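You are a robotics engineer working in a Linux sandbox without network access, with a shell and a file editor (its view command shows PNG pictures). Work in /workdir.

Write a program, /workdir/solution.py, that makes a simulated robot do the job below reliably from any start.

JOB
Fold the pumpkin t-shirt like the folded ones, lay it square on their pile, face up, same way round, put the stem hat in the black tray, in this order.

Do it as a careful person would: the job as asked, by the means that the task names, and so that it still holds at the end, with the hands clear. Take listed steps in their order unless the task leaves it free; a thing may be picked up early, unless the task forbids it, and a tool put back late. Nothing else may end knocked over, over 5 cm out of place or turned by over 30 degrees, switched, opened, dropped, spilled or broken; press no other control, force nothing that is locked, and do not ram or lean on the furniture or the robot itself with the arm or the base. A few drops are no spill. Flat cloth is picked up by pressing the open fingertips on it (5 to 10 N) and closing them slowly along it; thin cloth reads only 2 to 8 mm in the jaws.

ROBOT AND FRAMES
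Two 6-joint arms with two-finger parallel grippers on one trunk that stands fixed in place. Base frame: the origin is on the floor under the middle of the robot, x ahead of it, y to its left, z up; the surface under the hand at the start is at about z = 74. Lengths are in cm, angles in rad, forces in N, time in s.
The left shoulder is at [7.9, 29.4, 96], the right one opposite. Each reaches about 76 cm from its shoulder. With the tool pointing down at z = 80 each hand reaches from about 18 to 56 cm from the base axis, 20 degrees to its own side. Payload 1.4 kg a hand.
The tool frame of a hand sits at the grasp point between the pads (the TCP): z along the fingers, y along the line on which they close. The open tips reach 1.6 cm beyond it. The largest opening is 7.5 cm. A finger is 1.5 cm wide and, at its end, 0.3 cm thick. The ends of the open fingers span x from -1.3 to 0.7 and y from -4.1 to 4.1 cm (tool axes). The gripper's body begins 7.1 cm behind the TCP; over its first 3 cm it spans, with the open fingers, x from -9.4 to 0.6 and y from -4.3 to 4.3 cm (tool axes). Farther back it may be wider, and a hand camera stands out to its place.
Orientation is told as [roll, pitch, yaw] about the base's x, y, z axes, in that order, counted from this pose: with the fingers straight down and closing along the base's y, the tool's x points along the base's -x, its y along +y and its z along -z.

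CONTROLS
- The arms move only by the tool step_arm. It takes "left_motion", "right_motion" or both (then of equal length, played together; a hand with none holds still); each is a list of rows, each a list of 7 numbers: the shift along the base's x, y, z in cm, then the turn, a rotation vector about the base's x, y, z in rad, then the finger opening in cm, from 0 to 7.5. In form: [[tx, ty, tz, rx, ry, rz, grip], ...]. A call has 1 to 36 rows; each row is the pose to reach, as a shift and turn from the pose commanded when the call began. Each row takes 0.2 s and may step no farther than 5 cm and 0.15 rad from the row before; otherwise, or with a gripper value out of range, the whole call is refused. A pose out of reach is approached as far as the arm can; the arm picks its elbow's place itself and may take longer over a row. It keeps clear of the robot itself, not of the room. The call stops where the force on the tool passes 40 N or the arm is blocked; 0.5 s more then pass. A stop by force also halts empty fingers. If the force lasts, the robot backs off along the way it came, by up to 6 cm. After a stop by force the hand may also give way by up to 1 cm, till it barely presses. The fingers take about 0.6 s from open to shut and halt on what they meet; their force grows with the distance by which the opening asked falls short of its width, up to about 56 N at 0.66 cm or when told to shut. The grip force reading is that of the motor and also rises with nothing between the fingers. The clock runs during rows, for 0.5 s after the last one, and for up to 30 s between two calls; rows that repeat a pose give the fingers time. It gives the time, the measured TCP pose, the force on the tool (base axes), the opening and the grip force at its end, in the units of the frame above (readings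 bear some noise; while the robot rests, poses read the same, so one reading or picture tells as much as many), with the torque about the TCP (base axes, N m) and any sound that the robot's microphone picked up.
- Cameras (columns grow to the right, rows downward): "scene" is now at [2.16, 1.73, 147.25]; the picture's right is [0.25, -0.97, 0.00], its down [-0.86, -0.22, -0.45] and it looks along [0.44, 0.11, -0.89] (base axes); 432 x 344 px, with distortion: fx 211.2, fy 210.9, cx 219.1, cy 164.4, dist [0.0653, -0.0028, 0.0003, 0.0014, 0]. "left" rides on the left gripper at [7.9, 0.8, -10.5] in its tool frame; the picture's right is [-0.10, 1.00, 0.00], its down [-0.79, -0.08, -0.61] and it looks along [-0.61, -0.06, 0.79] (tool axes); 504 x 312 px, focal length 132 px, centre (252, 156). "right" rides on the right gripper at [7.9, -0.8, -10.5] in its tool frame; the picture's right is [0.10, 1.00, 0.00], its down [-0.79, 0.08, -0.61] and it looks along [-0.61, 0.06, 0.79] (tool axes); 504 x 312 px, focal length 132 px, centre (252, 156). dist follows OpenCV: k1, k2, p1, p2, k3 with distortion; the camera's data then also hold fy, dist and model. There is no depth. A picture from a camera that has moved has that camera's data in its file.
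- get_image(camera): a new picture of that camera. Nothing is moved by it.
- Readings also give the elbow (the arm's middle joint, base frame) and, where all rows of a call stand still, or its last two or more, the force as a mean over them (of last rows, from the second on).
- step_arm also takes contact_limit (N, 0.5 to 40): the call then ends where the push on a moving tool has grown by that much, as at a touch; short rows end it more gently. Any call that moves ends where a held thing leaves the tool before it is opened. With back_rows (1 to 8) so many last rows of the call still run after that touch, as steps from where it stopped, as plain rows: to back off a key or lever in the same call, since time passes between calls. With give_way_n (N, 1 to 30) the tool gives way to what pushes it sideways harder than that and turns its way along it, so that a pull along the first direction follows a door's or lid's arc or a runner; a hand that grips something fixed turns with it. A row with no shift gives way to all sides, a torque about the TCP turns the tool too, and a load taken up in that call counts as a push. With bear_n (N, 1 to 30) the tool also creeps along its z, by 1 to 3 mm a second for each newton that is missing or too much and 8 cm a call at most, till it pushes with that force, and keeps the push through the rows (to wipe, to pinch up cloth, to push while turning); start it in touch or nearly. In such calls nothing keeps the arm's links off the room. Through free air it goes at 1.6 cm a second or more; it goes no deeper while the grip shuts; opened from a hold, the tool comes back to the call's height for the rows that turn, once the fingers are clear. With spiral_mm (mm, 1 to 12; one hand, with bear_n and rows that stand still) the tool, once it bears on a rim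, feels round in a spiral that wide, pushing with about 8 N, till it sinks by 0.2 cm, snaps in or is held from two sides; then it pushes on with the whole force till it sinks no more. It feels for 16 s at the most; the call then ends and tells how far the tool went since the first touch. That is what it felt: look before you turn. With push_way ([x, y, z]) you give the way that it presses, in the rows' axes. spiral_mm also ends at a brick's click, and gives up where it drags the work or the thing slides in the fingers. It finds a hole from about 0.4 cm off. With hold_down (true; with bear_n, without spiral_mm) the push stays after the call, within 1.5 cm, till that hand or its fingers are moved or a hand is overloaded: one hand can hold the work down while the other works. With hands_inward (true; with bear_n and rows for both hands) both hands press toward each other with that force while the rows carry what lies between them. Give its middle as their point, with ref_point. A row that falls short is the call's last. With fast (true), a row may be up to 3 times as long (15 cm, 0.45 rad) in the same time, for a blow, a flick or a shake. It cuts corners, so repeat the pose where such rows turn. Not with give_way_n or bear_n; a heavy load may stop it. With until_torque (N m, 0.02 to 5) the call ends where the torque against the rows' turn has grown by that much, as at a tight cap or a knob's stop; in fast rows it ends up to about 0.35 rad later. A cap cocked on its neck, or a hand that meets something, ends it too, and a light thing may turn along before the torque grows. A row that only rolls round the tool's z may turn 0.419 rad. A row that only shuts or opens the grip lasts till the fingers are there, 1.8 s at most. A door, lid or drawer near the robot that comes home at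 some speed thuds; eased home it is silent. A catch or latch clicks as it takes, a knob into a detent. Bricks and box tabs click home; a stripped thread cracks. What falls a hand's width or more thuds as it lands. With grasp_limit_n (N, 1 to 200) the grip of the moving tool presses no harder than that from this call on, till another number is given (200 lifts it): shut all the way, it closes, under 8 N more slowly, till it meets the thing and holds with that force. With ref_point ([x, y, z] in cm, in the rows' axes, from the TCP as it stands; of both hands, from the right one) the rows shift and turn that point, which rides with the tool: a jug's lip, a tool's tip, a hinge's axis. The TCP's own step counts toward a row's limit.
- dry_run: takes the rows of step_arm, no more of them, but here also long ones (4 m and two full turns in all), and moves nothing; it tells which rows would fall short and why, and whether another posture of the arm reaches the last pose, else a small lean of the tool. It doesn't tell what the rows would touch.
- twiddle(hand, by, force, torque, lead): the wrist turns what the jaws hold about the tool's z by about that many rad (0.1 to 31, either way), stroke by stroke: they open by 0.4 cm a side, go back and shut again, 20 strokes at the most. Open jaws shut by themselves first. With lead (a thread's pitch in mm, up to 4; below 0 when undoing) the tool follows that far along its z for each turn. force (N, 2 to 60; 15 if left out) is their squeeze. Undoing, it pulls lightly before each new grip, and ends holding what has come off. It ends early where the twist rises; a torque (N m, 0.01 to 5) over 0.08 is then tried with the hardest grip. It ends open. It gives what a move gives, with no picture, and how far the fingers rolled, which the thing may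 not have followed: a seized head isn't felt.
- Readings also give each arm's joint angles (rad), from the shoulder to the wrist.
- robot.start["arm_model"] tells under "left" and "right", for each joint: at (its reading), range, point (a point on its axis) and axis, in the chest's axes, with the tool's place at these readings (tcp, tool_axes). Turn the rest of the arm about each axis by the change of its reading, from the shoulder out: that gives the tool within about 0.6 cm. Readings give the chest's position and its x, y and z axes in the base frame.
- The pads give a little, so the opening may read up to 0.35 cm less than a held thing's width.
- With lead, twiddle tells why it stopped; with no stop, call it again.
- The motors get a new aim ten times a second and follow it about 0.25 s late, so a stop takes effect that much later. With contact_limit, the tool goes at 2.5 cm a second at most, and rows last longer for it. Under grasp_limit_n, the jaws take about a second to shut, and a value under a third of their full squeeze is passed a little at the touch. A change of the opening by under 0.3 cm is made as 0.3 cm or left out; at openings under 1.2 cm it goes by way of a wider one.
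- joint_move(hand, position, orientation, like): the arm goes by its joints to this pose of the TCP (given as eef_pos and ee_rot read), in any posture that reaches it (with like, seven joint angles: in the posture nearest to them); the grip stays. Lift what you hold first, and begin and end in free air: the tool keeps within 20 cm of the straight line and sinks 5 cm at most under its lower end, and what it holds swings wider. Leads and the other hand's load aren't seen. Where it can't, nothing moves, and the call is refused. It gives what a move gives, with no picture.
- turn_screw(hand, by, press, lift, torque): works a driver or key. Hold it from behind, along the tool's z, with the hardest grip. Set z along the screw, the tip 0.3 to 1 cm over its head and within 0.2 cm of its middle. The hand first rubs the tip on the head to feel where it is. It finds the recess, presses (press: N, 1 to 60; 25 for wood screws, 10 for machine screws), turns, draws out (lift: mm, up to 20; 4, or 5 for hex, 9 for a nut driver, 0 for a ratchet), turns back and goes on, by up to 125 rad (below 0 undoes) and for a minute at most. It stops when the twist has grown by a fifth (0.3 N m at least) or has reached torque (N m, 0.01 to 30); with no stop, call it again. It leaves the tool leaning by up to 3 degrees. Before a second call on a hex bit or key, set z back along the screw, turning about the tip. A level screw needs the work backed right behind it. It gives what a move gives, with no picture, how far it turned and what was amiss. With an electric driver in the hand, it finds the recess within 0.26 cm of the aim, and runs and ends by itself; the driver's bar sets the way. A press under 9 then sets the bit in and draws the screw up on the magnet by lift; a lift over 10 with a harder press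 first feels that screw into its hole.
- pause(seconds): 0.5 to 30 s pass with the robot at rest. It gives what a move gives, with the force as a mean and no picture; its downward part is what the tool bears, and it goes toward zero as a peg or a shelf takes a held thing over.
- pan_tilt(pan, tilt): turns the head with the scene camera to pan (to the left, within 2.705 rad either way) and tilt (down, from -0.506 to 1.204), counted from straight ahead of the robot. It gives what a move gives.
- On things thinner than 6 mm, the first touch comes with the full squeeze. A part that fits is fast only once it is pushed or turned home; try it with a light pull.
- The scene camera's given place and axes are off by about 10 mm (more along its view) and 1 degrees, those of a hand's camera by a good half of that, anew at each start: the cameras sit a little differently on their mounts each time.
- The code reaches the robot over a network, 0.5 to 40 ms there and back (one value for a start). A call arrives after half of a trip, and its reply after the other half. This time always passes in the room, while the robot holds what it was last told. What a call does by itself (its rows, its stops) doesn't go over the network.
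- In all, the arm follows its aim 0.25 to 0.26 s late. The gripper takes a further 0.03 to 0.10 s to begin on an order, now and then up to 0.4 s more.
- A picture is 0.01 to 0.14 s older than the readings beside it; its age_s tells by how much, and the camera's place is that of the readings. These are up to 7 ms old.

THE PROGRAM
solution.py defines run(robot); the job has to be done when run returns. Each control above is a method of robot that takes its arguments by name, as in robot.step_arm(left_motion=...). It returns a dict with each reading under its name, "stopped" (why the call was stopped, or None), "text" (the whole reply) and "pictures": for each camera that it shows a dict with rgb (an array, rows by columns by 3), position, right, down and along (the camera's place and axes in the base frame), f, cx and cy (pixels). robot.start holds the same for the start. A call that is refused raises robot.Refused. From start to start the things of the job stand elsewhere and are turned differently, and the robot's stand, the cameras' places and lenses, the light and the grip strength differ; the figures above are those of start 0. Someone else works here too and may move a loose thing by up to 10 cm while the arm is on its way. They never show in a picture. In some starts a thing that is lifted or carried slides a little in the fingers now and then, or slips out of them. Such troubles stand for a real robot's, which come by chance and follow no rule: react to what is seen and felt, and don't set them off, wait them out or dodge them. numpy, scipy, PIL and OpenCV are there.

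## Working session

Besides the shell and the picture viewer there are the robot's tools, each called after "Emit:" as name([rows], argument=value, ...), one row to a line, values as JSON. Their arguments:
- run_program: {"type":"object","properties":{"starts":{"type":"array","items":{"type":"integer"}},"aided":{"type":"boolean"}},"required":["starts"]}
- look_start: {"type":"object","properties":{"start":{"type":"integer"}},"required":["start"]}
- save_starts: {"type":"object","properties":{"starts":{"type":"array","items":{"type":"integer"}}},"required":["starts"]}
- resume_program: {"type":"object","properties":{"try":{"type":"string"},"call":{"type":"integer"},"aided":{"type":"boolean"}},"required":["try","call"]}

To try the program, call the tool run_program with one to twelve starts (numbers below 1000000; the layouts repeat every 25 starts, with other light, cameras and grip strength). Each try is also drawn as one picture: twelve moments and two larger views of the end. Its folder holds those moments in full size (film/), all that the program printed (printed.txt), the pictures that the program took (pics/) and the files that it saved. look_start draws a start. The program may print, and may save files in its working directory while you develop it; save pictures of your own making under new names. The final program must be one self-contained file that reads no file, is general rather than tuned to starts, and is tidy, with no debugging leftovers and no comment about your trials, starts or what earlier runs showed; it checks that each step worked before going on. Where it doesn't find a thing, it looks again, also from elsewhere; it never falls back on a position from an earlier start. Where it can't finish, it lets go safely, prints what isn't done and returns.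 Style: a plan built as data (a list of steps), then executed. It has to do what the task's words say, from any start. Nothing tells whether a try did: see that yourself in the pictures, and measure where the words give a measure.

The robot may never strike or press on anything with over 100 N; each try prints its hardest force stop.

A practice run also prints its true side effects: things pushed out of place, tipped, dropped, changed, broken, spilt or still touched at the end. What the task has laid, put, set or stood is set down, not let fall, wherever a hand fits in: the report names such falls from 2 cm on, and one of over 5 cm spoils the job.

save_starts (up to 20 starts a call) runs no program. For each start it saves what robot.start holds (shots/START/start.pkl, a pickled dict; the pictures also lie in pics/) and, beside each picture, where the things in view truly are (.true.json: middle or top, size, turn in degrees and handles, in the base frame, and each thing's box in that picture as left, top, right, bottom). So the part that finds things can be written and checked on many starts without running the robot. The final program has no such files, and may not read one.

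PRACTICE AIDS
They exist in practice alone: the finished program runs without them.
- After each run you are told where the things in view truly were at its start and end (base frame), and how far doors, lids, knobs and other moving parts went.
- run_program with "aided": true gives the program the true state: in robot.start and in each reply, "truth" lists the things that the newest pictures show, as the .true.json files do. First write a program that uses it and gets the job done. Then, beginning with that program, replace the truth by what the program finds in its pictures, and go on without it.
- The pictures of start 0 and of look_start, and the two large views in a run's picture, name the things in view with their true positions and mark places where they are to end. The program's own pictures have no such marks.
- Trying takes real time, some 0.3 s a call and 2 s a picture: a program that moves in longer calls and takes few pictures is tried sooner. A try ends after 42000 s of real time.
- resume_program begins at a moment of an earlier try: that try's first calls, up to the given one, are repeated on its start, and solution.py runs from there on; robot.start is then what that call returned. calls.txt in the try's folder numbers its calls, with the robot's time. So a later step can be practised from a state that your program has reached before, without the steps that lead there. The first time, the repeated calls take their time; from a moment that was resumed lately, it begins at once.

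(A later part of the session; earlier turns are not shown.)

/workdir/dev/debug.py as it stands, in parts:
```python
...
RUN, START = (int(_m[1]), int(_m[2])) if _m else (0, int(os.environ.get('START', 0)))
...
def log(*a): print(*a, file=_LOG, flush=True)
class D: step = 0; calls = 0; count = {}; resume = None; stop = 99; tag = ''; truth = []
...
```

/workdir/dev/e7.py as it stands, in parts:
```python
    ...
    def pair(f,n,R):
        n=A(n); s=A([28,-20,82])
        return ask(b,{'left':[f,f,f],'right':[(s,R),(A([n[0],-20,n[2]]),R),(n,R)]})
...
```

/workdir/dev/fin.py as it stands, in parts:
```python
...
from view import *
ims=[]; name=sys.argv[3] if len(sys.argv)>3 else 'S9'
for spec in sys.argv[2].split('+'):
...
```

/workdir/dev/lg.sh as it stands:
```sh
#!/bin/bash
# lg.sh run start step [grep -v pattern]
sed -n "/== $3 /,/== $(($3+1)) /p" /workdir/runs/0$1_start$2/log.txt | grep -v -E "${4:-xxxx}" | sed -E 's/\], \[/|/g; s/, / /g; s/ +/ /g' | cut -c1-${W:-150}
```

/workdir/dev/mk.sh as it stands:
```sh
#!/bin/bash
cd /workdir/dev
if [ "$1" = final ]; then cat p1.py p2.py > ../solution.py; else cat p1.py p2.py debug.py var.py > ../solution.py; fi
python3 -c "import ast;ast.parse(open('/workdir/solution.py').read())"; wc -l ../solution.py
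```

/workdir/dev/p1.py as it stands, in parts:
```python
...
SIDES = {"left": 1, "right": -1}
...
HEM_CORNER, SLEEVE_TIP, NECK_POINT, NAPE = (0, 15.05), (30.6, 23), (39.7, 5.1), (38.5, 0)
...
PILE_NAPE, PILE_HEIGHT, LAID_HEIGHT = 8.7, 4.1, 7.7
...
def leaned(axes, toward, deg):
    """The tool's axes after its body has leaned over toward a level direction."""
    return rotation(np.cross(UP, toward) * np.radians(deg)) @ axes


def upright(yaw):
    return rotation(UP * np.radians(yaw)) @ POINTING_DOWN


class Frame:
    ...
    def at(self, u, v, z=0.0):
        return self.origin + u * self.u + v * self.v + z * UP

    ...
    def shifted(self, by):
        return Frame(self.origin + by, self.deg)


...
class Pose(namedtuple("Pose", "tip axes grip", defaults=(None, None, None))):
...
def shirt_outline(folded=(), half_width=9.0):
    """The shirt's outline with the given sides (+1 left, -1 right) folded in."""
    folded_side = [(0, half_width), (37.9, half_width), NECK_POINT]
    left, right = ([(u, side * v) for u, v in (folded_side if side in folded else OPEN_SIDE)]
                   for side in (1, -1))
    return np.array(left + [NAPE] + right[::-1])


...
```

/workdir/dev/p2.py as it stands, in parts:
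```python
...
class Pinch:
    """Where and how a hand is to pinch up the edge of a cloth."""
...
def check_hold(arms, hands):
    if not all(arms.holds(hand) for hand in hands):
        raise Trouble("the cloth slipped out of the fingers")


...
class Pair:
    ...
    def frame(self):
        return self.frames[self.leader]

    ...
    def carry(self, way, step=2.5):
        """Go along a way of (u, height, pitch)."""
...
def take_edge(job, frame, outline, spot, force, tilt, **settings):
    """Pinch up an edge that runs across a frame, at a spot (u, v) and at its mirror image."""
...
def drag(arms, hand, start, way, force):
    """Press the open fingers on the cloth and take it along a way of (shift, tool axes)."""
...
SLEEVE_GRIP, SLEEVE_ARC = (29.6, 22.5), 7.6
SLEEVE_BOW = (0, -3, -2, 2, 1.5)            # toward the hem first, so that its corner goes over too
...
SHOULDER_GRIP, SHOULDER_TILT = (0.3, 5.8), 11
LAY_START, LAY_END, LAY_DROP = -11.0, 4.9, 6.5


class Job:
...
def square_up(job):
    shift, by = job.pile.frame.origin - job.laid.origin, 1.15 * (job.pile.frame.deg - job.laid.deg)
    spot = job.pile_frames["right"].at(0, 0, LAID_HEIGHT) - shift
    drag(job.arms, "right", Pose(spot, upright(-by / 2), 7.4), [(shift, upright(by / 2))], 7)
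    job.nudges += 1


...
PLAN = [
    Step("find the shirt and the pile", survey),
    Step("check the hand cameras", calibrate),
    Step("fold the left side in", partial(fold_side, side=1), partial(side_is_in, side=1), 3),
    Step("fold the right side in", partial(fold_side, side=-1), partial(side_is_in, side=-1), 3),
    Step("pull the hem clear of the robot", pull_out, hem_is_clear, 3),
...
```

```bash
cd /workdir/dev; ls ../runs | tail -5; for r in 025_start110 026_start108; do cut -c1-170 ../runs/$r/log.txt | grep -v '!! $' | head -40; done; sed -i "s/else 'S9'/else 'S11'/" fin.py; K=12 python3 fin.py 4 24/110,108 S9; cp ../v/o.png ../v/a.png; K=12 python3 fin.py 4 25/110+26/108; python3 -c "
import cv2,numpy as np
a=cv2.imread('/workdir/v/a.png');b=cv2.imread('/workdir/v/o.png');cv2.imwrite('/workdir/v/o.png',np.hstack([a[:,:672],b[:,:672]]))"
```

```text
024_start109
024_start110
024_start111
025_start110
026_start108
== 11 set it square on the pile (call 154) bias [-1.1 -0.1]
155 pic 11s0 [[38.4, -15.9, 80.1], [41.6, -22.4, 80.3], [31.8, -16.8, 79.3], [30.6, -16.3, 79.6]] [38.3, -20.3, 80.7] 83.1
  > match_face shift [-1.87 -2.21] turn 14.0 q0.87
156 [196] come r[30.3 -21.7 87.2][0 0 8] F[-1 -1 0] o7.38/0 
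157 [197] drag r[30.7 -21.4 83.3][0 0 8] F[2 0 1] o7.38/0 
158 [199] press r[30.7 -21.3 80.9][0 0 8] F[2 0 1] o7.38/0 
159 [201] press r[30.7 -21.4 79.2][0 0 8] F[1 0 6] o7.38/0 
160 [203] drag r[31.2 -20.5 79.1][-3 2 -6] F[-2 -4 7] o7.34/0 
161 [204] lift r[31.1 -20.4 82.5][-1 1 -7] F[0 -1 1] o7.38/0 
162 [205] drag r[30.9 -20.6 87.5][-1 0 -8] F[1 1 0] o7.38/0 
163 [209] park r[24.1 -44.8 97.9][-3 -16 -29] F[1 0 0] o3.88/0 
164 pic 11s1 [[40.1, -15.1, 80.2], [41.7, -22.6, 80.3], [32.9, -16.3, 79.1], [31.4, -15.9, 79.3]] [39.4, -20.2, 79.6] 82.5
  > match_face shift [-1.74 -1.61] turn 6.0 q0.91
165 [213] come r[30.4 -20.9 87.1][0 0 4] F[-1 0 0] o7.45/0 
166 [214] drag r[30.8 -20.9 83.4][0 -1 3] F[0 -1 0] o7.45/0 
167 [216] press r[30.7 -20.8 80.8][0 0 3] F[-1 0 0] o7.45/0 
168 [218] press r[30.7 -20.8 79.2][0 0 3] F[0 0 6] o7.34/0 
169 [219] drag r[31. -20.4 79.1][-2 2 -2] F[-2 -4 7] o7.34/0 
170 [220] lift r[30.8 -20.4 82.4][-1 1 -3] F[0 0 0] o7.34/0 
171 [221] drag r[30.8 -20.4 87.3][-1 1 -3] F[-1 0 -1] o7.34/0 
172 [226] park r[24. -44.7 97.5][-3 -16 -29] F[-1 0 0] o4.11/0 
173 pic 11s2 [[40.2, -15.0, 80.2], [41.7, -22.6, 80.2], [32.9, -16.3, 79.1], [31.5, -15.8, 79.4]] [39.4, -20.2, 79.6] 82.3
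  > match_face shift [-1.64 -1.4 ] turn 5.0 q0.90
174 [230] come r[30.5 -20.7 87.3][0 0 3] F[-1 -1 0] o7.45/0 
175 [230] drag r[30.7 -20.6 83.5][1 -1 3] F[0 0 1] o7.45/0 
176 [233] press r[30.8 -20.5 81. ][1 -1 3] F[0 0 1] o7.45/0 
177 [235] press r[30.7 -20.6 79.2][0 -1 3] F[0 0 5] o7.45/0 
178 [236] drag r[30.9 -20.3 79.1][-2 2 -1] F[-1 -2 7] o7.41/0 
179 [237] lift r[30.8 -20.3 82.4][-1 0 -2] F[1 0 -1] o7.45/0 
180 [238] drag r[30.6 -20.4 87.3][-1 0 -2] F[0 0 -1] o7.45/0 
181 [242] park r[23.7 -44.6 97.7][-3 -16 -29] F[-1 1 -2] o3.88/0 
182 pic 11s3 [[40.2, -15.0, 80.2], [41.7, -22.6, 80.2], [33.0, -16.3, 79.1], [31.5, -15.8, 79.3]] [39.4, -20.2, 79.6] 82.2
  > match_face shift [-1.54 -1.33] turn 4.0 q0.89
  > square: True
  > after: True shirt [28.82 16.26] -5.8 box [42.43 10.6 ] -2.0 [20.16 17.23  0.97]
== 11 set it square on the pile (call 154) bias [ 1.4 -0.7]
155 pic 11s0 [[43.4, -13.7, 78.8], [40.4, -21.8, 78.7], [34.7, -14.3, 79.6], [29.2, -22.1, 79.0]] [39.5, -17.2, 80.3] 83.5
  > match_face shift [-1.67 -1.27] turn 9.0 q0.81
156 [196] come r[32.2 -20.4 87.2][0 0 5] F[-1 -1 0] o7.36/0 
157 [197] drag r[32.8 -20.1 83.4][0 0 5] F[0 0 1] o7.36/0 
158 [199] press r[32.7 -20.1 80.9][0 0 5] F[0 0 0] o7.36/0 
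159 [201] press r[32.8 -20. 79.2][0 0 5] F[1 -1 4] o7.36/0 
160 [202] drag r[33.3 -19.7 78.9][-2 1 -4] F[-2 -2 7] o7.36/0 
161 [203] lift r[32.9 -20. 82.2][-1 1 -5] F[-1 0 0] o7.36/0 
162 [204] drag r[33. -20. 87.2][-1 1 -5] F[0 0 -2] o7.36/0 
163 [208] park r[23.8 -44.8 97.7][-3 -15 -29] F[1 0 -1] o3.89/0 
164 pic 11s1 [[43.6, -13.6, 78.6], [40.4, -21.8, 78.6], [35.4, -14.3, 79.1], [29.3, -21.9, 79.0]] [39.9, -17.4, 80.4] 82.6
  > match_face shift [-1.6  -1.01] turn 9.0 q0.83
165 [212] come r[32.3 -20.1 87.3][0 0 5] F[-1 -1 0] o7.4/0 
166 [213] drag r[32.9 -19.7 83.5][0 0 5] F[2 0 0] o7.4/0 
167 [215] press r[32.9 -19.7 81. ][0 -1 5] F[0 0 1] o7.4/0 
168 [217] press r[32.9 -19.7 79.2][0 0 5] F[0 0 5] o7.4/0 
169 [218] drag r[33.4 -19.4 79. ][-2 1 -4] F[-1 -1 7] o7.4/1 
170 [220] lift r[32.9 -19.6 82.3][-1 1 -4] F[0 -1 0] o7.4/0 
171 [221] drag r[33. -19.6 87.2][-1 1 -5] F[-1 0 -2] o7.4/0 
172 [224] park r[23.7 -44.8 97.8][-3 -15 -29] F[0 1 -1] o3.92/0 
173 pic 11s2 [[43.6, -13.6, 78.6], [40.4, -21.8, 78.6], [35.8, -14.4, 79.0], [29.4, -21.8, 79.0]] [40.0, -17.6, 80.3] 82.2
  > match_face shift [-1.34 -1.02] turn 6.0 q0.84
  > square: True
  > after: True shirt [24.52  9.58] 8.0 box [42.78 11.21] 2.0 [19.97 15.55  1.  ]
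```

View /workdir/v/o.png

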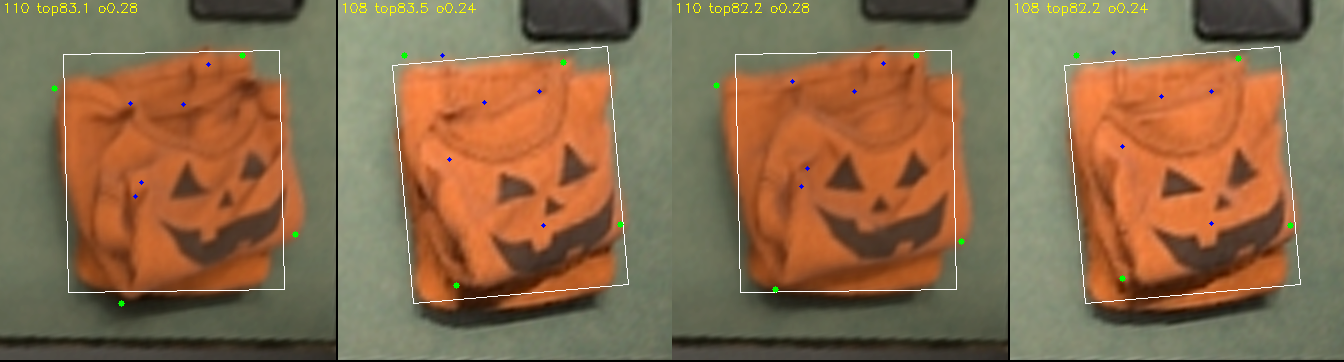

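```bash
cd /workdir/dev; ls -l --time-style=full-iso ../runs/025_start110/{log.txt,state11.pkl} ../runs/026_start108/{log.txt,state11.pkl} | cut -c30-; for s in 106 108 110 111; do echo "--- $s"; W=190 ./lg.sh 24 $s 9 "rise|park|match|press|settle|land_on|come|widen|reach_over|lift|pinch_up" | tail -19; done
```

```text
32 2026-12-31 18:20:45.937677639 +0000 ../runs/025_start110/log.txt
05 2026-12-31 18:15:32.959657475 +0000 ../runs/025_start110/state11.pkl
53 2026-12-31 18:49:49.453599340 +0000 ../runs/026_start108/log.txt
81 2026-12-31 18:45:05.922014331 +0000 ../runs/026_start108/state11.pkl
--- 106
204 pic 9l11 [[40.7 24.6 77.7|41.6 9.4 76.7|41.6 16.4 75.5|42.8 18.5 76.6]] [37.9 16.7 75.0] 78.9
205 pic 9r9 [[40.7 24.6 77.7|41.6 9.4 76.7|41.6 16.4 75.5|42.8 18.5 76.6]] [37.9 16.7 75.0] 78.9
206 [252] carry l[40.5 21. 85.2][0 -32 -86] F[0 0 0] o0.4/50 r[40.9 8.9 87.7][-1 -34 95] F[-2 -1 -2] o0.37/50 
207 pic 9l12 [[39.9 23.8 87.5|41.2 7.6 87.7|41.0 15.0 86.0|41.8 17.8 84.6]] [38.1 15.4 88.5] 90.4
208 pic 9r10 [[39.9 23.8 87.5|41.2 7.6 87.7|41.0 15.0 86.0|41.8 17.8 84.6]] [38.0 15.4 88.5] 90.4
209 [255] carry l[43.7 20.9 98.4][11 -33 -92] F[0 0 -1] o0.4/50 r[43.7 8.9 97.6][-11 -34 100] F[2 1 0] o0.4/50 
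210 [259] carry l[21.7 -10.9 98.9][11 -32 -93] F[1 -2 0] o0.4/50 r[22.1 -22.7 99.3][-12 -33 100] F[1 -1 0] o0.4/50 
211 pic 9l13 [[21.3 -6.7 99.7|22.0 -23.5 99.4|24.4 -15.6 96.6|23.5 -12.2 96.3]] [20.4 -15.1 100.2] 102.5
212 pic 9r11 [[21.3 -6.7 99.7|22.0 -23.5 99.4|24.4 -15.6 96.7|23.5 -12.2 96.3]] [20.4 -15.1 100.2] 102.5
213 [262] carry l[32.6 -10.1 85.4][-5 -33 -84] F[0 0 0] o0.4/50 r[32.4 -21.9 84.2][5 -33 91] F[-1 0 0] o0.37/50 
214 [263] carry l[36.2 -10.1 81.7][-8 -33 -82] F[-3 1 0] o0.4/50 r[36.4 -21.9 80.9][9 -33 88] F[-2 -1 0] o0.37/51 
215 pic 9l14 [[36.2 -5.9 83.5|36.7 -22.5 81.5|35.1 -14.5 79.4|35.9 -11.3 80.3]] [35.8 -14.6 83.9] 85.9
216 [265] release l[38.3 -7.5 85.7][-10 -32 -81] F[-1 0 -1] o2.48/0 r[38.9 -23.8 85.5][11 -33 87] F[0 0 0] o2.45/0 
217 pic 9l15 [[40.6 -6.2 79.9|39.1 -22.4 81.0|35.1 -14.4 79.5|35.7 -11.1 80.3]] [39.3 -14.0 81.3] 83.3
218 [266] let_fall l[35. -1.7 89.2][-10 -32 -81] F[2 -1 0] o2.48/0 r[36.4 -29.9 88.8][10 -33 87] F[2 0 0] o2.45/0 
220 pic 9s1 [[40.6 -6.2 79.9|39.1 -22.4 81.0|35.1 -14.4 79.5|35.7 -11.1 80.3]] [39.3 -14.0 81.2] 83.3
 > on pile: True
 > after: True shirt [23.26 18.8 ] -1.0 box [40.38 14.39] 4.0 [19.89 17.37 0.99]
== 10 put the hat in the tray (call 220) bias [ 2.5 -0.5]
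--- 108
138 pic 9l4 [[39.2 17.0 77.9|40.5 7.6 76.3|41.3 17.0 74.6|50.5 9.1 75.9]] [38.4 12.6 75.6] 78.6
139 pic 9r4 [[39.2 17.0 77.9|40.5 7.6 76.3|41.3 17.0 74.6|50.5 9.1 75.9]] [38.4 12.6 75.6] 78.6
140 [173] carry l[42.6 14.8 85.3][-1 -33 -88] F[1 -1 -1] o0.67/10 r[42.9 4.3 86.8][-1 -33 93] F[-1 0 -2] o0.44/50 
141 pic 9l5 [[42.4 15.8 87.7|42.8 6.0 87.3|41.3 14.6 82.5|47.5 5.9 77.1]] [40.9 11.3 86.1] 88.8
142 pic 9r5 [[42.4 15.8 87.7|42.8 6.0 87.3|41.3 14.6 82.5|47.5 5.9 77.1]] [40.9 11.3 86.1] 88.8
143 [176] carry l[45.9 15.1 98.6][10 -33 -94] F[1 0 0] o0.67/10 r[46. 4.4 98.3][-11 -35 98] F[1 0 0] o0.44/49 
144 [180] carry l[21.8 -14.8 99.2][12 -33 -95] F[2 -3 0] o0.67/11 r[23.1 -25.1 99. ][-11 -33 98] F[1 1 0] o0.44/50 
145 pic 9l6 [[21.1 -13.6 100.9|23.2 -23.5 99.8|20.7 -14.9 95.5|25.2 -23.1 88.2]] [20.3 -18.3 99.0] 101.5
146 pic 9r6 [[21.1 -13.6 100.9|23.1 -23.5 99.8|20.7 -14.9 95.5|25.4 -23.1 88.2]] [20.3 -18.3 99.0] 101.5
147 [182] carry l[32.8 -14.3 85.6][-5 -34 -85] F[-1 1 0] o0.67/10 r[34.4 -24.7 84.4][6 -34 89] F[-3 1 0] o0.44/50 
148 [184] carry l[36.8 -14.5 81.6][-8 -34 -84] F[0 0 0] o0.67/10 r[38.5 -24.6 80.9][10 -34 86] F[-1 0 0] o0.44/50 
149 pic 9l7 [[36.8 -13.2 83.7|38.9 -23.0 81.4|34.5 -14.6 79.8|29.3 -22.1 79.0]] [36.0 -18.0 82.2] 84.3
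150 [186] release l[39. -11.7 85.6][-10 -32 -83] F[0 1 0] o2.48/0 r[41.1 -26.7 85.3][10 -33 86] F[0 0 0] o2.52/0 
151 pic 9l8 [[43.4 -13.7 78.8|40.4 -21.8 78.7|34.7 -14.3 79.6|29.2 -22.1 79.0]] [39.5 -17.2 80.4] 83.5
152 [187] let_fall l[35.7 -5.8 88.9][-10 -32 -83] F[1 -1 0] o2.48/0 r[38.4 -32.9 88.5][10 -33 86] F[-1 1 0] o2.52/0 
154 pic 9s1 [[43.4 -13.7 78.8|40.4 -21.8 78.7|34.7 -14.3 79.6|29.2 -22.1 79.0]] [39.5 -17.2 80.3] 83.5
 > on pile: True
 > after: True shirt [24.52 9.58] 8.0 box [42.78 11.21] 2.0 [19.97 15.55 1. ]
== 10 put the hat in the tray (call 154) bias [ 1.4 -0.7]
--- 110
138 pic 9l5 [[38.8 14.0 76.6|36.7 7.3 75.7|42.0 14.0 75.4|40.2 12.5 75.8]] [37.0 9.9 76.1] 79.4
139 pic 9r4 [[38.8 14.0 76.6|36.7 7.3 75.7|42.0 14.0 75.4|40.2 12.5 75.8]] [37.0 9.9 76.1] 79.4
140 [174] carry l[41.3 14.5 85.3][-1 -33 -92] F[0 0 0] o0.48/8 r[40. 2.7 85.8][0 -33 88] F[0 1 -1] o0.61/14 
141 pic 9l6 [[41.2 13.1 85.9|39.6 5.4 85.8|41.6 11.8 80.6|41.6 10.9 82.8]] [39.8 8.4 85.9] 89.1
142 pic 9r5 [[41.2 13.1 85.9|39.6 5.4 85.8|41.6 11.8 80.6|41.6 10.9 82.8]] [39.8 8.4 85.9] 89.1
143 [176] carry l[44.6 14.5 98.4][10 -33 -98] F[0 -1 -2] o0.48/8 r[43.1 2.9 98.8][-11 -32 94] F[1 0 0] o0.61/14 
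144 [180] carry l[21.3 -14.6 99. ][11 -33 -96] F[1 -3 1] o0.48/9 r[21.2 -26.5 99.1][-18 -33 101] F[1 1 1] o0.61/14 
145 pic 9l7 [[20.8 -16.4 99.3|20.2 -24.4 99.1|21.5 -17.9 93.6|22.2 -18.3 94.2]] [20.0 -21.3 99.2] 102.3
146 pic 9r6 [[20.8 -16.4 99.3|20.2 -24.4 99.1|21.6 -17.9 93.6|22.2 -18.3 94.2]] [20.0 -21.3 99.2] 102.3
147 [183] carry l[32.3 -14. 85.7][-5 -34 -86] F[-1 0 0] o0.48/9 r[32.7 -25.6 84.4][5 -34 88] F[-1 1 0] o0.48/55 
148 [184] carry l[36.2 -14.5 81.5][-9 -34 -85] F[0 0 0] o0.48/8 r[36.3 -25.9 80.8][10 -34 86] F[-2 0 1] o0.48/55 
149 pic 9l8 [[36.0 -16.1 81.8|35.5 -23.6 81.3|31.8 -16.7 79.3|30.7 -16.3 79.5]] [35.3 -20.8 81.8] 84.2
150 [186] release l[38.6 -11.9 85.7][-10 -32 -84] F[1 -1 0] o2.45/0 r[38.9 -28.1 85.3][11 -33 85] F[0 1 -1] o2.48/0 
151 pic 9l9 [[38.4 -15.9 80.1|41.6 -22.4 80.3|31.8 -16.8 79.3|30.6 -16.3 79.6]] [38.3 -20.3 80.7] 83.1
152 [187] let_fall l[35.6 -5.9 89.2][-10 -32 -84] F[2 -1 0] o2.45/0 r[36.4 -34.4 88.4][10 -33 85] F[1 0 0] o2.48/0 
154 pic 9s1 [[38.4 -15.9 80.1|41.6 -22.4 80.3|31.8 -16.8 79.3|30.6 -16.3 79.6]] [38.3 -20.3 80.7] 83.1
 > on pile: True
 > after: True shirt [28.82 16.26] -5.8 box [42.43 10.6 ] -2.0 [20.16 17.23 0.97]
== 10 put the hat in the tray (call 154) bias [-1.1 -0.1]
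--- 111
163 pic 9r7 [[38.2 10.5 77.5|39.1 5.2 77.3|39.1 8.0 75.9|41.5 2.8 76.1]] [35.8 5.6 75.7] 78.6
164 [201] carry l[41.5 10.8 85.3][0 -32 -84] F[0 -1 0] o0.61/28 r[43.2 -1.2 86.9][-1 -33 96] F[-3 -1 0] o0.64/13 
165 pic 9l8 [[41.0 8.8 87.0|45.1 4.7 87.0|42.8 6.3 85.5|45.2 1.5 85.0]] [39.3 3.7 88.3] 89.3
166 pic 9r8 [[41.0 8.8 87.0|45.1 4.7 87.0|42.8 6.3 85.5|45.2 1.5 85.0]] [39.3 3.7 88.2] 89.3
167 [203] carry l[44.5 11.3 98.4][10 -33 -90] F[0 0 -1] o0.61/28 r[46. -0.9 98.4][-11 -33 102] F[2 0 1] o0.64/13 
168 [208] carry l[22.3 -19.2 99.4][11 -32 -92] F[-1 -1 0] o0.61/28 r[23.7 -31.5 98.5][-42 -36 91] F[-1 0 0] o0.61/12 
 !! right hand out of reach approached as far as the arm can: row 22 (row 22: joint 6 at its end (1 is at the shoulder); short by 0.3 cm and 0.14 rad)
169 pic 9l9 [[22.5 -20.4 100.5|27.1 -24.3 99.0|25.0 -23.3 98.4|27.5 -27.3 96.8]] [20.0 -25.6 99.0] 101.4
170 pic 9r9 [[22.5 -20.4 100.5|27.1 -24.3 99.0|25.0 -23.3 98.4|27.6 -27.3 96.8]] [20.0 -25.6 99.1] 101.4
171 [212] carry l[31.9 -18.8 85.8][-4 -34 -83] F[-2 2 -1] o0.61/28 r[33. -31.1 84.3][5 -33 91] F[-2 0 -1] o0.61/10 
172 [214] carry l[34.7 -18.8 81.8][-8 -34 -81] F[-2 1 0] o0.61/28 r[36.5 -30.7 81.1][9 -33 89] F[-1 0 1] o0.61/12 
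173 pic 9l10 [[34.9 -20.1 83.2|38.3 -20.7 79.2|36.8 -22.9 81.2|36.9 -26.8 78.6]] [32.4 -25.3 83.5] 84.8
174 [216] release l[36.8 -16.6 85.8][-9 -33 -81] F[1 -3 0] o2.49/0 r[39.2 -32.6 85.8][9 -33 89] F[0 1 0] o2.49/0 
175 pic 9l11 [[40.6 -16.6 80.1|38.7 -19.8 78.6|37.7 -20.4 80.4|37.4 -24.8 78.7]] [39.8 -19.6 79.8] 82.6
176 [217] let_fall l[33.5 -10.5 89.3][-9 -33 -80] F[0 -1 0] o2.49/0 r[36.7 -38.6 88.6][13 -32 81] F[-1 0 0] o2.49/0 
178 pic 9s1 [[40.6 -16.6 80.1|38.7 -19.8 78.6|37.7 -20.4 80.4|37.3 -24.8 78.7]] [39.8 -19.6 79.8] 82.6
 > on pile: True
 > after: True shirt [27.5 11.32] -5.4 box [45.2 5.34] 6.0 [20.45 15.96 1. ]
== 10 put the hat in the tray (call 178) bias [-1.5 -0.9]
```

```bash
cd /workdir/dev; python3 - <<'E'
s=open('p2.py').read()
s=s.replace("""    spot = job.pile_frames["right"].at(0, 0, LAID_HEIGHT) - shift
    drag(job.arms, "right", Pose(spot, upright(-by / 2), 7.4), [(shift, upright(by / 2))], 7)
""","""    spot = job.pile_frames["right"].at(0, 0, LAID_HEIGHT) - shift
    shift = shift + np.clip(1.2 * shift, -DRAG_LAG, DRAG_LAG)
    drag(job.arms, "right", Pose(spot, upright(-by / 2), 7.4), [(shift, upright(by / 2))], 7)
""")
s=s.replace("LAY_START, LAY_END, LAY_DROP = -11.0, 4.9, 6.5\n","LAY_START, LAY_END, LAY_DROP = -11.0, 4.9, 6.5\nDRAG_LAG = 1.4                              # how far a pressing hand stays behind its aim\n")
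open('p2.py','w').write(s)
E
cat > var.py <<'E'
D.stop = 11
_k = START % 3
if _k == 1: SLEEVE_ARC = 6.3
if _k == 2: SLEEVE_BOW = (0, -4, -4, -0.5, 0)
_b = START % 4
log('  > variant sides', _k, 'bite', _b)
if _b == 2: SHOULDER_GRIP = (0.8, 6.8)
if _b == 3:
    _closing = Pinch.closing
    def closing(self, start):
        if self.margin > 0: return _closing(self, start)
        shares = np.clip(np.arange(1, 11) / 7, 0, 1)
        return [start] + [Pose(start.tip + self.inward * (start.grip * s + 0.3 * (s == 1)) / 2, leaned(start.axes, -self.inward, 13 * s), start.grip * (1 - s)) for s in shares]
    Pinch.closing = closing
    def take_packet(job):
        packet, length = job.cloth.frame.shifted(job.bias), job.cloth.length
        outline = [(NECK_POINT[0] - u, v) for u, v in shirt_outline((1, -1))]
        depth = np.clip(6.0 + 1.3 * (length - 21), 5.2, 7.2)
        log('  > stair depth', depth)
        job.pair = take_edge(job, packet.shifted(-packet.u * (length / 2 + 0.5)), outline, SHOULDER_GRIP, 6,
                             tilt=11, depth=depth, margin=-0.7, push_back=1.5)
        job.pair.carry([(7, 5, 0)])
        check_hold(job.arms, SIDES)
    PLAN[9] = PLAN[9]._replace(act=take_packet)
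E
./mk.sh; python3 fake.py 8 7 10 2>&1 | tail; cp p1.py old_p1_27.py; cp p2.py old_p2_27.py; cp var.py old_var_27.py
```

```text
1374 ../solution.py
8 t 194
Not done: pull the hem clear of the robot; turn the hem corners in; fold the hem up to the collar; turn the folded shirt round; measure the pile; take the folded shirt by its open end; lay it on the pile; set it square on the pile; put the hat in the tray
7 t 109
10 t 192
```

```bash
cd /workdir/dev; python3 fake.py 7 >/dev/null 2>&1; grep -E "PRINT|after" /tmp/f/log.txt | cut -c1-160; python3 fake.py 3 11 2>&1 | tail -3 | cut -c1-100; grep -E "PRINT|stair" /tmp/f/log.txt | cut -c1-160
```

```text
  > after: True shirt [17.78 22.86] 0.0 out [29.48 23.13] [ 30.97 -22.87]
  > after: True shirt [17.78 22.86] 0.0 out [29.48 23.13] [ 30.97 -22.87]
  > after: True shirt [17.64 22.87] -0.0 out [30.6  23.14] [ 29.87 -22.86]
  > after: True shirt [17.72 23.35] -0.2 out [11.5   8.95] [ 2.07 -9.09]
  > after: False shirt [22.17 23.5 ] -1.1 out [3.15 9.06] [ 1.25 -8.98]
  PRINT Not done: pull the hem clear of the robot; turn the hem corners in; fold the hem up to the collar; turn the folded shirt round; measure the pile; take t
3 t 113
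Not done: pull the hem clear of the robot; turn the hem corners in; fold the hem up to the collar; t
11 t 113
  PRINT Not done: pull the hem clear of the robot; turn the hem corners in; fold the hem up to the collar; turn the folded shirt round; measure the pile; take t
```

```bash
cd /workdir/dev; python3 fake.py 135 2>&1 | tail -3 | cut -c1-100; grep -E "PRINT|stair" /tmp/f/log.txt | cut -c1-160
```

```text
135 t 178
  > stair depth 5.2
```

Emit:
run_program(starts=[125,126,127,128,129,130,131,132,133,134,135,136], aided=true)

```text
start 125: the program ran to its end; ended at 277 s after 210 calls; force stops 0; side effects: none; picture: runs/027_start125/film.png
truly, at the start (base frame, cm): pumpkin t-shirt middle [39.7, 18.5, 74.2], its own corners (two of the hem, then the upper outer ends) [[19.2, 3.4, 74.2], [19.2, 33.6, 74.3], [49.8, 41.5, 74.3], [49.8, -4.5, 74.3]], the middle of its top edge [57.7, 18.5, 74.2], 100% lying open; stem hat middle [62.2, -5.8, 76.3], turned 137.0 degrees; tray top [47.7, -21.5, 74.4], turned -90.0 degrees; folded pumpkin t-shirt middle [28.5, -16.6, 77.0], turned -89.0 degrees; folded pumpkin t-shirt middle [29.2, -17.2, 75.0], turned -91.0 degrees; black tray middle [47.7, -21.5, 74.9], turned -90.0 degrees; red tie bar middle [55.7, -63.8, 75.2], turned 0.0 degrees
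truly, at the end (base frame, cm): pumpkin t-shirt middle [31.6, -16.0, 79.0], its own corners (two of the hem, then the upper outer ends) [[40.2, -9.8, 76.3], [40.5, -22.5, 77.0], [33.0, -14.1, 79.8], [30.8, -17.0, 78.5]], the middle of its top edge [39.9, -15.6, 76.7], 28% lying open; stem hat middle [62.2, -5.8, 76.3], turned 137.0 degrees; tray top [47.7, -21.5, 74.4], turned -90.0 degrees; folded pumpkin t-shirt middle [28.5, -16.6, 77.0], turned -89.0 degrees; folded pumpkin t-shirt middle [29.2, -17.2, 75.0], turned -91.0 degrees; black tray middle [47.7, -21.5, 74.9], turned -90.0 degrees; red tie bar middle [55.7, -63.8, 75.2], turned 0.0 degrees

start 126: the program ran to its end; ended at 294 s after 259 calls; force stops 0; side effects: none; picture: runs/027_start126/film.png
truly, at the start (base frame, cm): pumpkin t-shirt middle [41.1, 25.0, 74.2], its own corners (two of the hem, then the upper outer ends) [[20.3, 10.3, 74.2], [20.8, 40.4, 74.3], [51.5, 47.9, 74.3], [50.8, 1.8, 74.3]], the middle of its top edge [59.1, 24.7, 74.2], 100% lying open; stem hat middle [57.7, 2.3, 76.3], turned -64.0 degrees; tray top [47.7, -16.5, 74.4], turned -90.0 degrees; folded pumpkin t-shirt middle [28.0, -11.1, 77.0], turned -90.0 degrees; folded pumpkin t-shirt middle [28.6, -11.7, 75.0], turned -93.0 degrees; black tray middle [47.7, -16.5, 74.9], turned -90.0 degrees; blue plug middle [40.2, 54.6, 74.7], turned 90.0 degrees; red plug middle [48.2, 54.3, 74.7], turned 90.0 degrees
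truly, at the end (base frame, cm): pumpkin t-shirt middle [24.7, -2.6, 77.7], its own corners (two of the hem, then the upper outer ends) [[35.9, -0.8, 78.0], [32.5, -17.0, 79.0], [24.4, 1.5, 76.7], [25.5, -5.6, 80.6]], the middle of its top edge [26.7, 4.5, 78.9], 32% lying open; stem hat middle [57.7, 2.3, 76.3], turned -64.0 degrees; tray top [47.7, -16.5, 74.4], turned -90.0 degrees; folded pumpkin t-shirt middle [28.0, -11.1, 77.0], turned -90.0 degrees; folded pumpkin t-shirt middle [28.6, -11.7, 75.0], turned -93.0 degrees; red tie bar middle [55.7, -58.8, 75.2], turned 0.0 degrees
Trouble in 'take the folded shirt by its open end': the fingers do not get hold of the cloth
Trouble in 'set it square on the pile': the shirt's face is not to be seen
Trouble in 'set it square on the pile': the shirt's face is not to be seen
Trouble in 'set it square on the pile': the shirt's face is not to be seen
Trouble in 'set it square on the pile': the shirt's face is not to be seen

start 127: the program ran to its end; ended at 185 s after 151 calls; force stops 0; side effects: none; picture: runs/027_start127/film.png
truly, at the start (base frame, cm): pumpkin t-shirt middle [38.0, 15.1, 74.2], its own corners (two of the hem, then the upper outer ends) [[18.2, -0.8, 74.2], [16.8, 29.3, 74.3], [47.1, 38.6, 74.3], [49.1, -7.4, 74.3]], the middle of its top edge [56.0, 15.9, 74.2], 100% lying open; stem hat middle [56.0, -11.6, 76.3], turned -92.0 degrees; tray top [47.7, -26.5, 74.4], turned -90.0 degrees; folded pumpkin t-shirt middle [28.5, -21.6, 77.0], turned -89.0 degrees; folded pumpkin t-shirt middle [29.2, -22.2, 75.0], turned -91.0 degrees; black tray middle [47.7, -26.5, 74.9], turned -90.0 degrees; blue plug middle [40.2, 44.6, 74.7], turned 90.0 degrees; red plug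 middle [48.2, 44.3, 74.7], turned 90.0 degrees
truly, at the end (base frame, cm): pumpkin t-shirt middle [27.7, -21.6, 79.6], its own corners (two of the hem, then the upper outer ends) [[35.2, -16.7, 79.6], [35.1, -25.4, 78.9], [28.3, -17.4, 80.0], [29.9, -25.3, 78.6]], the middle of its top edge [36.9, -21.8, 79.3], 25% lying open; stem hat middle [56.0, -11.6, 76.3], turned -92.0 degrees; tray top [47.7, -26.5, 74.4], turned -90.0 degrees; folded pumpkin t-shirt middle [28.5, -21.6, 77.0], turned -89.0 degrees; folded pumpkin t-shirt middle [29.2, -22.2, 75.0], turned -91.0 degrees; black tray middle [47.7, -26.5, 74.9], turned -90.0 degrees

start 128: the program ran to its end; ended at 318 s after 252 calls; force stops 0; side effects: none; picture: runs/027_start128/film.png
truly, at the start (base frame, cm): pumpkin t-shirt middle [43.6, 9.3, 74.2], its own corners (two of the hem, then the upper outer ends) [[23.3, -6.0, 74.2], [22.9, 24.1, 74.3], [53.4, 32.4, 74.3], [54.0, -13.6, 74.3]], the middle of its top edge [61.6, 9.5, 74.2], 100% lying open; stem hat middle [60.7, -19.6, 76.3], turned -112.0 degrees; tray top [52.7, -31.5, 74.4], turned -90.0 degrees; folded pumpkin t-shirt middle [33.3, -25.8, 77.0], turned -90.0 degrees; folded pumpkin t-shirt middle [33.9, -26.4, 75.0], turned -92.0 degrees; black tray middle [52.7, -31.5, 74.9], turned -90.0 degrees; blue plug middle [45.2, 39.6, 74.7], turned 90.0 degrees
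truly, at the end (base frame, cm): pumpkin t-shirt middle [32.7, -26.7, 79.7], its own corners (two of the hem, then the upper outer ends) [[30.9, -14.3, 78.1], [42.9, -32.7, 79.1], [33.8, -21.5, 79.1], [31.6, -28.4, 78.5]], the middle of its top edge [42.4, -26.0, 79.1], 27% lying open; stem hat middle [60.7, -19.6, 76.3], turned -112.0 degrees; tray top [52.7, -31.5, 74.4], turned -90.0 degrees; folded pumpkin t-shirt middle [33.3, -25.8, 77.0], turned -90.0 degrees; folded pumpkin t-shirt middle [33.9, -26.4, 75.0], turned -92.0 degrees; black tray middle [52.7, -31.5, 74.9], turned -90.0 degrees
Trouble in 'take the folded shirt by its open end': the fingers do not get hold of the cloth

start 129: the program ran to its end; ended at 204 s after 165 calls; force stops 0; side effects: none; picture: runs/027_start129/film.png
truly, at the start (base frame, cm): pumpkin t-shirt middle [40.0, 9.7, 74.2], its own corners (two of the hem, then the upper outer ends) [[19.6, -5.5, 74.2], [19.4, 24.6, 74.2], [49.9, 32.8, 74.3], [50.2, -13.2, 74.3]], the middle of its top edge [58.0, 9.8, 74.2], 100% lying open; stem hat middle [55.1, -15.7, 76.3], turned -140.0 degrees; tray top [47.7, -31.5, 74.4], turned -90.0 degrees; folded pumpkin t-shirt middle [28.1, -23.9, 77.0], turned -92.0 degrees; folded pumpkin t-shirt middle [28.7, -24.6, 75.0], turned -94.0 degrees; black tray middle [47.7, -31.5, 74.9], turned -90.0 degrees; blue plug middle [40.2, 39.6, 74.7], turned 90.0 degrees; red plug middle [48.2, 39.3, 74.7], turned 90.0 degrees; yellow plug middle [44.2, 46.6, 74.7], turned 90.0 degrees
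truly, at the end (base frame, cm): pumpkin t-shirt middle [27.9, -23.8, 79.7], its own corners (two of the hem, then the upper outer ends) [[37.4, -19.2, 78.9], [34.5, -29.2, 80.1], [31.1, -20.1, 80.7], [29.7, -29.8, 80.2]], the middle of its top edge [34.6, -23.6, 80.2], 26% lying open; stem hat middle [55.1, -15.7, 76.3], turned -140.0 degrees; tray top [47.7, -31.5, 74.4], turned -90.0 degrees; folded pumpkin t-shirt middle [28.1, -23.9, 77.0], turned -92.0 degrees; folded pumpkin t-shirt middle [28.7, -24.6, 75.0], turned -94.0 degrees; black tray middle [47.7, -31.5, 74.9], turned -90.0 degrees

start 130: the program ran to its end; ended at 206 s after 168 calls; force stops 0; side effects: none; picture: runs/027_start130/film.png
truly, at the start (base frame, cm): pumpkin t-shirt middle [38.0, 20.1, 74.2], its own corners (two of the hem, then the upper outer ends) [[18.2, 4.1, 74.2], [16.8, 34.2, 74.2], [46.9, 43.6, 74.3], [49.2, -2.4, 74.3]], the middle of its top edge [56.0, 21.0, 74.2], 100% lying open; stem hat middle [52.9, -11.2, 76.3], turned -96.0 degrees; tray top [47.7, -21.5, 74.4], turned -90.0 degrees; red tie bar middle [55.7, -63.8, 75.2], turned 0.0 degrees; folded pumpkin t-shirt middle [27.6, -14.7, 77.0], turned -89.0 degrees; folded pumpkin t-shirt middle [28.3, -15.4, 75.0], turned -92.0 degrees; blue eye lever middle [56.5, -68.5, 75.3], turned 0.0 degrees; blue eye lever middle [56.5, -73.5, 75.3], turned 0.0 degrees; black tray middle [47.7, -21.5, 74.9], turned -90.0 degrees; eyeball middle [65.7, -65.8, 75.7], turned -125.0 degrees; blue plug middle [40.2, 49.6, 74.7], turned 90.0 degrees; eyeball middle [65.7, -73.0, 75.7], turned -65.0 degrees
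truly, at the end (base frame, cm): pumpkin t-shirt middle [27.4, -14.3, 79.5], its own corners (two of the hem, then the upper outer ends) [[34.5, -6.6, 78.8], [35.6, -18.0, 79.6], [28.3, -12.7, 80.0], [28.9, -14.9, 79.0]], the middle of its top edge [34.5, -12.9, 78.6], 28% lying open; stem hat middle [52.9, -11.2, 76.3], turned -96.0 degrees; tray top [47.7, -21.5, 74.4], turned -90.0 degrees; folded pumpkin t-shirt middle [27.6, -14.7, 77.0], turned -89.0 degrees; folded pumpkin t-shirt middle [28.3, -15.4, 75.0], turned -92.0 degrees; black tray middle [47.7, -21.5, 74.9], turned -90.0 degrees; red tie bar middle [55.7, -63.8, 75.2], turned 0.0 degrees

start 131: the program ran to its end; ended at 175 s after 135 calls; force stops 0; side effects: none; picture: runs/027_start131/film.png
truly, at the start (base frame, cm): pumpkin t-shirt middle [42.7, 19.8, 74.2], its own corners (two of the hem, then the upper outer ends) [[21.7, 5.3, 74.2], [22.6, 35.4, 74.3], [53.5, 42.5, 74.3], [52.1, -3.5, 74.3]], the middle of its top edge [60.7, 19.3, 74.2], 100% lying open; stem hat middle [58.6, -9.2, 76.3], turned -106.0 degrees; tray top [52.7, -21.5, 74.4], turned -90.0 degrees; folded pumpkin t-shirt middle [33.1, -16.1, 77.0], turned -88.0 degrees; folded pumpkin t-shirt middle [33.8, -16.7, 75.0], turned -90.0 degrees; black tray middle [52.7, -21.5, 74.9], turned -90.0 degrees
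truly, at the end (base frame, cm): pumpkin t-shirt middle [43.0, 17.0, 75.2], its own corners (two of the hem, then the upper outer ends) [[31.7, 23.3, 74.2], [37.4, 5.2, 74.3], [41.1, 18.7, 74.5], [39.5, 15.8, 75.8]], the middle of its top edge [32.7, 12.0, 74.2], 33% lying open; stem hat middle [58.6, -9.2, 76.3], turned -106.0 degrees; tray top [52.7, -21.5, 74.4], turned -90.0 degrees; folded pumpkin t-shirt middle [33.1, -16.1, 77.0], turned -88.0 degrees; folded pumpkin t-shirt middle [33.8, -16.7, 75.0], turned -90.0 degrees; black tray middle [52.7, -21.5, 74.9], turned -90.0 degrees
Not done: turn the folded shirt round; measure the pile; take the folded shirt by its open end; lay it on the pile; set it square on the pile; put the hat in the tray

start 132: the program ran to its end; ended at 208 s after 168 calls; force stops 0; side effects: none; picture: runs/027_start132/film.png
truly, at the start (base frame, cm): pumpkin t-shirt middle [39.7, 23.5, 74.2], its own corners (two of the hem, then the upper outer ends) [[19.2, 8.4, 74.2], [19.2, 38.6, 74.3], [49.8, 46.5, 74.3], [49.8, 0.5, 74.3]], the middle of its top edge [57.7, 23.5, 74.2], 100% lying open; stem hat middle [52.7, -5.8, 76.3], turned -72.0 degrees; tray top [47.7, -16.5, 74.4], turned -90.0 degrees; red tie bar middle [55.7, -58.8, 75.2], turned 0.0 degrees; blue eye lever middle [56.5, -63.5, 75.3], turned 0.0 degrees; blue eye lever middle [56.5, -68.5, 75.3], turned 0.0 degrees; folded pumpkin t-shirt middle [28.2, -11.6, 77.0], turned -87.0 degrees; folded pumpkin t-shirt middle [28.9, -12.2, 75.0], turned -89.0 degrees; eyeball middle [65.7, -60.8, 75.7], turned -125.0 degrees; black tray middle [47.7, -16.5, 74.9], turned -90.0 degrees; eyeball middle [65.7, -68.0, 75.7], turned -65.0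 degrees; blue plug middle [40.2, 54.6, 74.7], turned 90.0 degrees; red plug middle [48.2, 54.3, 74.7], turned 90.0 degrees
truly, at the end (base frame, cm): pumpkin t-shirt middle [28.9, -11.7, 79.3], its own corners (two of the hem, then the upper outer ends) [[37.0, -7.8, 79.1], [37.5, -17.4, 80.9], [30.1, -9.0, 79.0], [31.4, -14.1, 78.6]], the middle of its top edge [37.5, -9.8, 78.8], 28% lying open; stem hat middle [52.7, -5.8, 76.3], turned -72.0 degrees; tray top [47.7, -16.5, 74.4], turned -90.0 degrees; folded pumpkin t-shirt middle [28.2, -11.6, 77.0], turned -87.0 degrees; folded pumpkin t-shirt middle [28.9, -12.2, 75.0], turned -89.0 degrees; red tie bar middle [55.7, -58.8, 75.2], turned 0.0 degrees; black tray middle [47.7, -16.5, 74.9], turned -90.0 degrees

start 133: the program ran to its end; ended at 254 s after 216 calls; force stops 0; side effects: none; picture: runs/027_start133/film.png
truly, at the start (base frame, cm): pumpkin t-shirt middle [44.3, 14.6, 74.2], its own corners (two of the hem, then the upper outer ends) [[24.4, -1.3, 74.2], [23.2, 28.8, 74.3], [53.5, 38.0, 74.3], [55.3, -8.0, 74.3]], the middle of its top edge [62.3, 15.3, 74.2], 100% lying open; stem hat middle [60.3, -15.6, 76.3], turned 111.0 degrees; tray top [52.7, -26.5, 74.4], turned -90.0 degrees; folded pumpkin t-shirt middle [33.4, -19.4, 77.0], turned -85.0 degrees; folded pumpkin t-shirt middle [34.1, -19.8, 75.0], turned -87.0 degrees; black tray middle [52.7, -26.5, 74.9], turned -90.0 degrees
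truly, at the end (base frame, cm): pumpkin t-shirt middle [33.8, -20.1, 79.5], its own corners (two of the hem, then the upper outer ends) [[38.6, -11.8, 79.5], [41.1, -24.3, 79.2], [34.1, -16.6, 80.1], [35.1, -21.8, 78.9]], the middle of its top edge [41.0, -17.8, 79.0], 27% lying open; stem hat middle [60.3, -15.6, 76.3], turned 111.0 degrees; tray top [52.7, -26.5, 74.4], turned -90.0 degrees; folded pumpkin t-shirt middle [33.4, -19.4, 77.0], turned -85.0 degrees; folded pumpkin t-shirt middle [34.1, -19.8, 75.0], turned -87.0 degrees; black tray middle [52.7, -26.5, 74.9], turned -90.0 degrees
Trouble in 'take the folded shirt by its open end': the fingers do not get hold of the cloth

start 134: the program ran to its end; ended at 213 s after 168 calls; force stops 0; side effects: none; picture: runs/027_start134/film.png
truly, at the start (base frame, cm): pumpkin t-shirt middle [37.7, 25.2, 74.2], its own corners (two of the hem, then the upper outer ends) [[17.7, 9.5, 74.2], [16.7, 39.6, 74.2], [47.0, 48.6, 74.3], [48.5, 2.5, 74.3]], the middle of its top edge [55.7, 25.8, 74.2], 100% lying open; stem hat middle [55.5, 1.6, 76.3], turned 169.0 degrees; tray top [47.7, -16.5, 74.4], turned -90.0 degrees; red tie bar middle [55.7, -58.8, 75.2], turned 0.0 degrees; blue eye lever middle [56.5, -63.5, 75.3], turned 0.0 degrees; blue eye lever middle [56.5, -68.5, 75.3], turned 0.0 degrees; folded pumpkin t-shirt middle [28.2, -9.8, 77.0], turned -89.0 degrees; eyeball middle [65.7, -60.8, 75.7], turned -125.0 degrees; folded pumpkin t-shirt middle [28.8, -10.5, 75.0], turned -92.0 degrees; black tray middle [47.7, -16.5, 74.9], turned -90.0 degrees; eyeball middle [65.7, -68.0, 75.7], turned -65.0 degrees
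truly, at the end (base frame, cm): pumpkin t-shirt middle [28.9, -9.7, 79.6], its own corners (two of the hem, then the upper outer ends) [[37.8, -0.5, 79.2], [37.3, -16.1, 80.0], [29.7, -5.0, 79.5], [31.9, -12.1, 79.2]], the middle of its top edge [35.9, -9.3, 79.1], 27% lying open; stem hat middle [55.5, 1.6, 76.3], turned 169.0 degrees; tray top [47.7, -16.5, 74.4], turned -90.0 degrees; folded pumpkin t-shirt middle [28.2, -9.8, 77.0], turned -89.0 degrees; folded pumpkin t-shirt middle [28.8, -10.5, 75.0], turned -92.0 degrees; red tie bar middle [55.7, -58.8, 75.2], turned 0.0 degrees; black tray middle [47.7, -16.5, 74.9], turned -90.0 degrees

start 135: the program ran to its end; ended at 195 s after 153 calls; force stops 0; side effects: none; picture: runs/027_start135/film.png
truly, at the start (base frame, cm): pumpkin t-shirt middle [47.3, 14.7, 74.2], its own corners (two of the hem, then the upper outer ends) [[26.2, 0.4, 74.2], [27.4, 30.5, 74.2], [58.2, 37.3, 74.3], [56.5, -8.7, 74.3]], the middle of its top edge [65.3, 14.0, 74.2], 100% lying open; stem hat middle [56.9, -14.4, 76.3], turned -6.0 degrees; tray top [52.7, -26.5, 74.4], turned -90.0 degrees; folded pumpkin t-shirt middle [32.7, -19.5, 77.0], turned -89.0 degrees; folded pumpkin t-shirt middle [33.4, -20.2, 75.0], turned -92.0 degrees; black tray middle [52.7, -26.5, 74.9], turned -90.0 degrees
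truly, at the end (base frame, cm): pumpkin t-shirt middle [32.3, -19.5, 79.4], its own corners (two of the hem, then the upper outer ends) [[41.1, -15.7, 80.8], [38.9, -23.7, 78.5], [32.8, -15.9, 80.2], [36.7, -18.5, 80.1]], the middle of its top edge [38.0, -20.2, 81.0], 25% lying open; stem hat middle [56.9, -14.4, 76.3], turned -6.0 degrees; tray top [52.7, -26.5, 74.4], turned -90.0 degrees; folded pumpkin t-shirt middle [32.7, -19.6, 77.0], turned -89.0 degrees; folded pumpkin t-shirt middle [33.4, -20.2, 75.0], turned -92.0 degrees; black tray middle [52.7, -26.5, 74.9], turned -90.0 degrees

start 136: the program ran to its end; ended at 304 s after 245 calls; force stops 0; side effects: none; picture: runs/027_start136/film.png
truly, at the start (base frame, cm): pumpkin t-shirt middle [40.7, 10.6, 74.2], its own corners (two of the hem, then the upper outer ends) [[20.2, -4.5, 74.2], [20.1, 25.6, 74.2], [50.7, 33.7, 74.3], [50.9, -12.4, 74.3]], the middle of its top edge [58.7, 10.7, 74.2], 100% lying open; stem hat middle [63.7, -19.2, 76.3], turned 158.0 degrees; tray top [52.7, -31.5, 74.4], turned -90.0 degrees; folded pumpkin t-shirt middle [32.9, -23.2, 77.0], turned -85.0 degrees; folded pumpkin t-shirt middle [33.6, -23.7, 75.0], turned -88.0 degrees; black tray middle [52.7, -31.5, 74.9], turned -90.0 degrees
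truly, at the end (base frame, cm): pumpkin t-shirt middle [33.1, -22.4, 79.2], its own corners (two of the hem, then the upper outer ends) [[42.8, -15.2, 77.1], [39.8, -28.3, 78.9], [37.3, -20.3, 79.0], [36.5, -24.6, 78.6]], the middle of its top edge [41.7, -24.7, 78.3], 29% lying open; stem hat middle [63.7, -19.2, 76.3], turned 158.0 degrees; tray top [52.7, -31.5, 74.4], turned -90.0 degrees; folded pumpkin t-shirt middle [32.9, -23.3, 77.0], turned -85.0 degrees; folded pumpkin t-shirt middle [33.6, -23.7, 75.0], turned -88.0 degrees; black tray middle [52.7, -31.5, 74.9], turned -90.0 degrees
Trouble in 'take the folded shirt by its open end': the fingers do not get hold of the cloth
```

```bash
cd /workdir/dev; K=12 python3 fin.py 4 27/125-136
```

```text
(no output)
```

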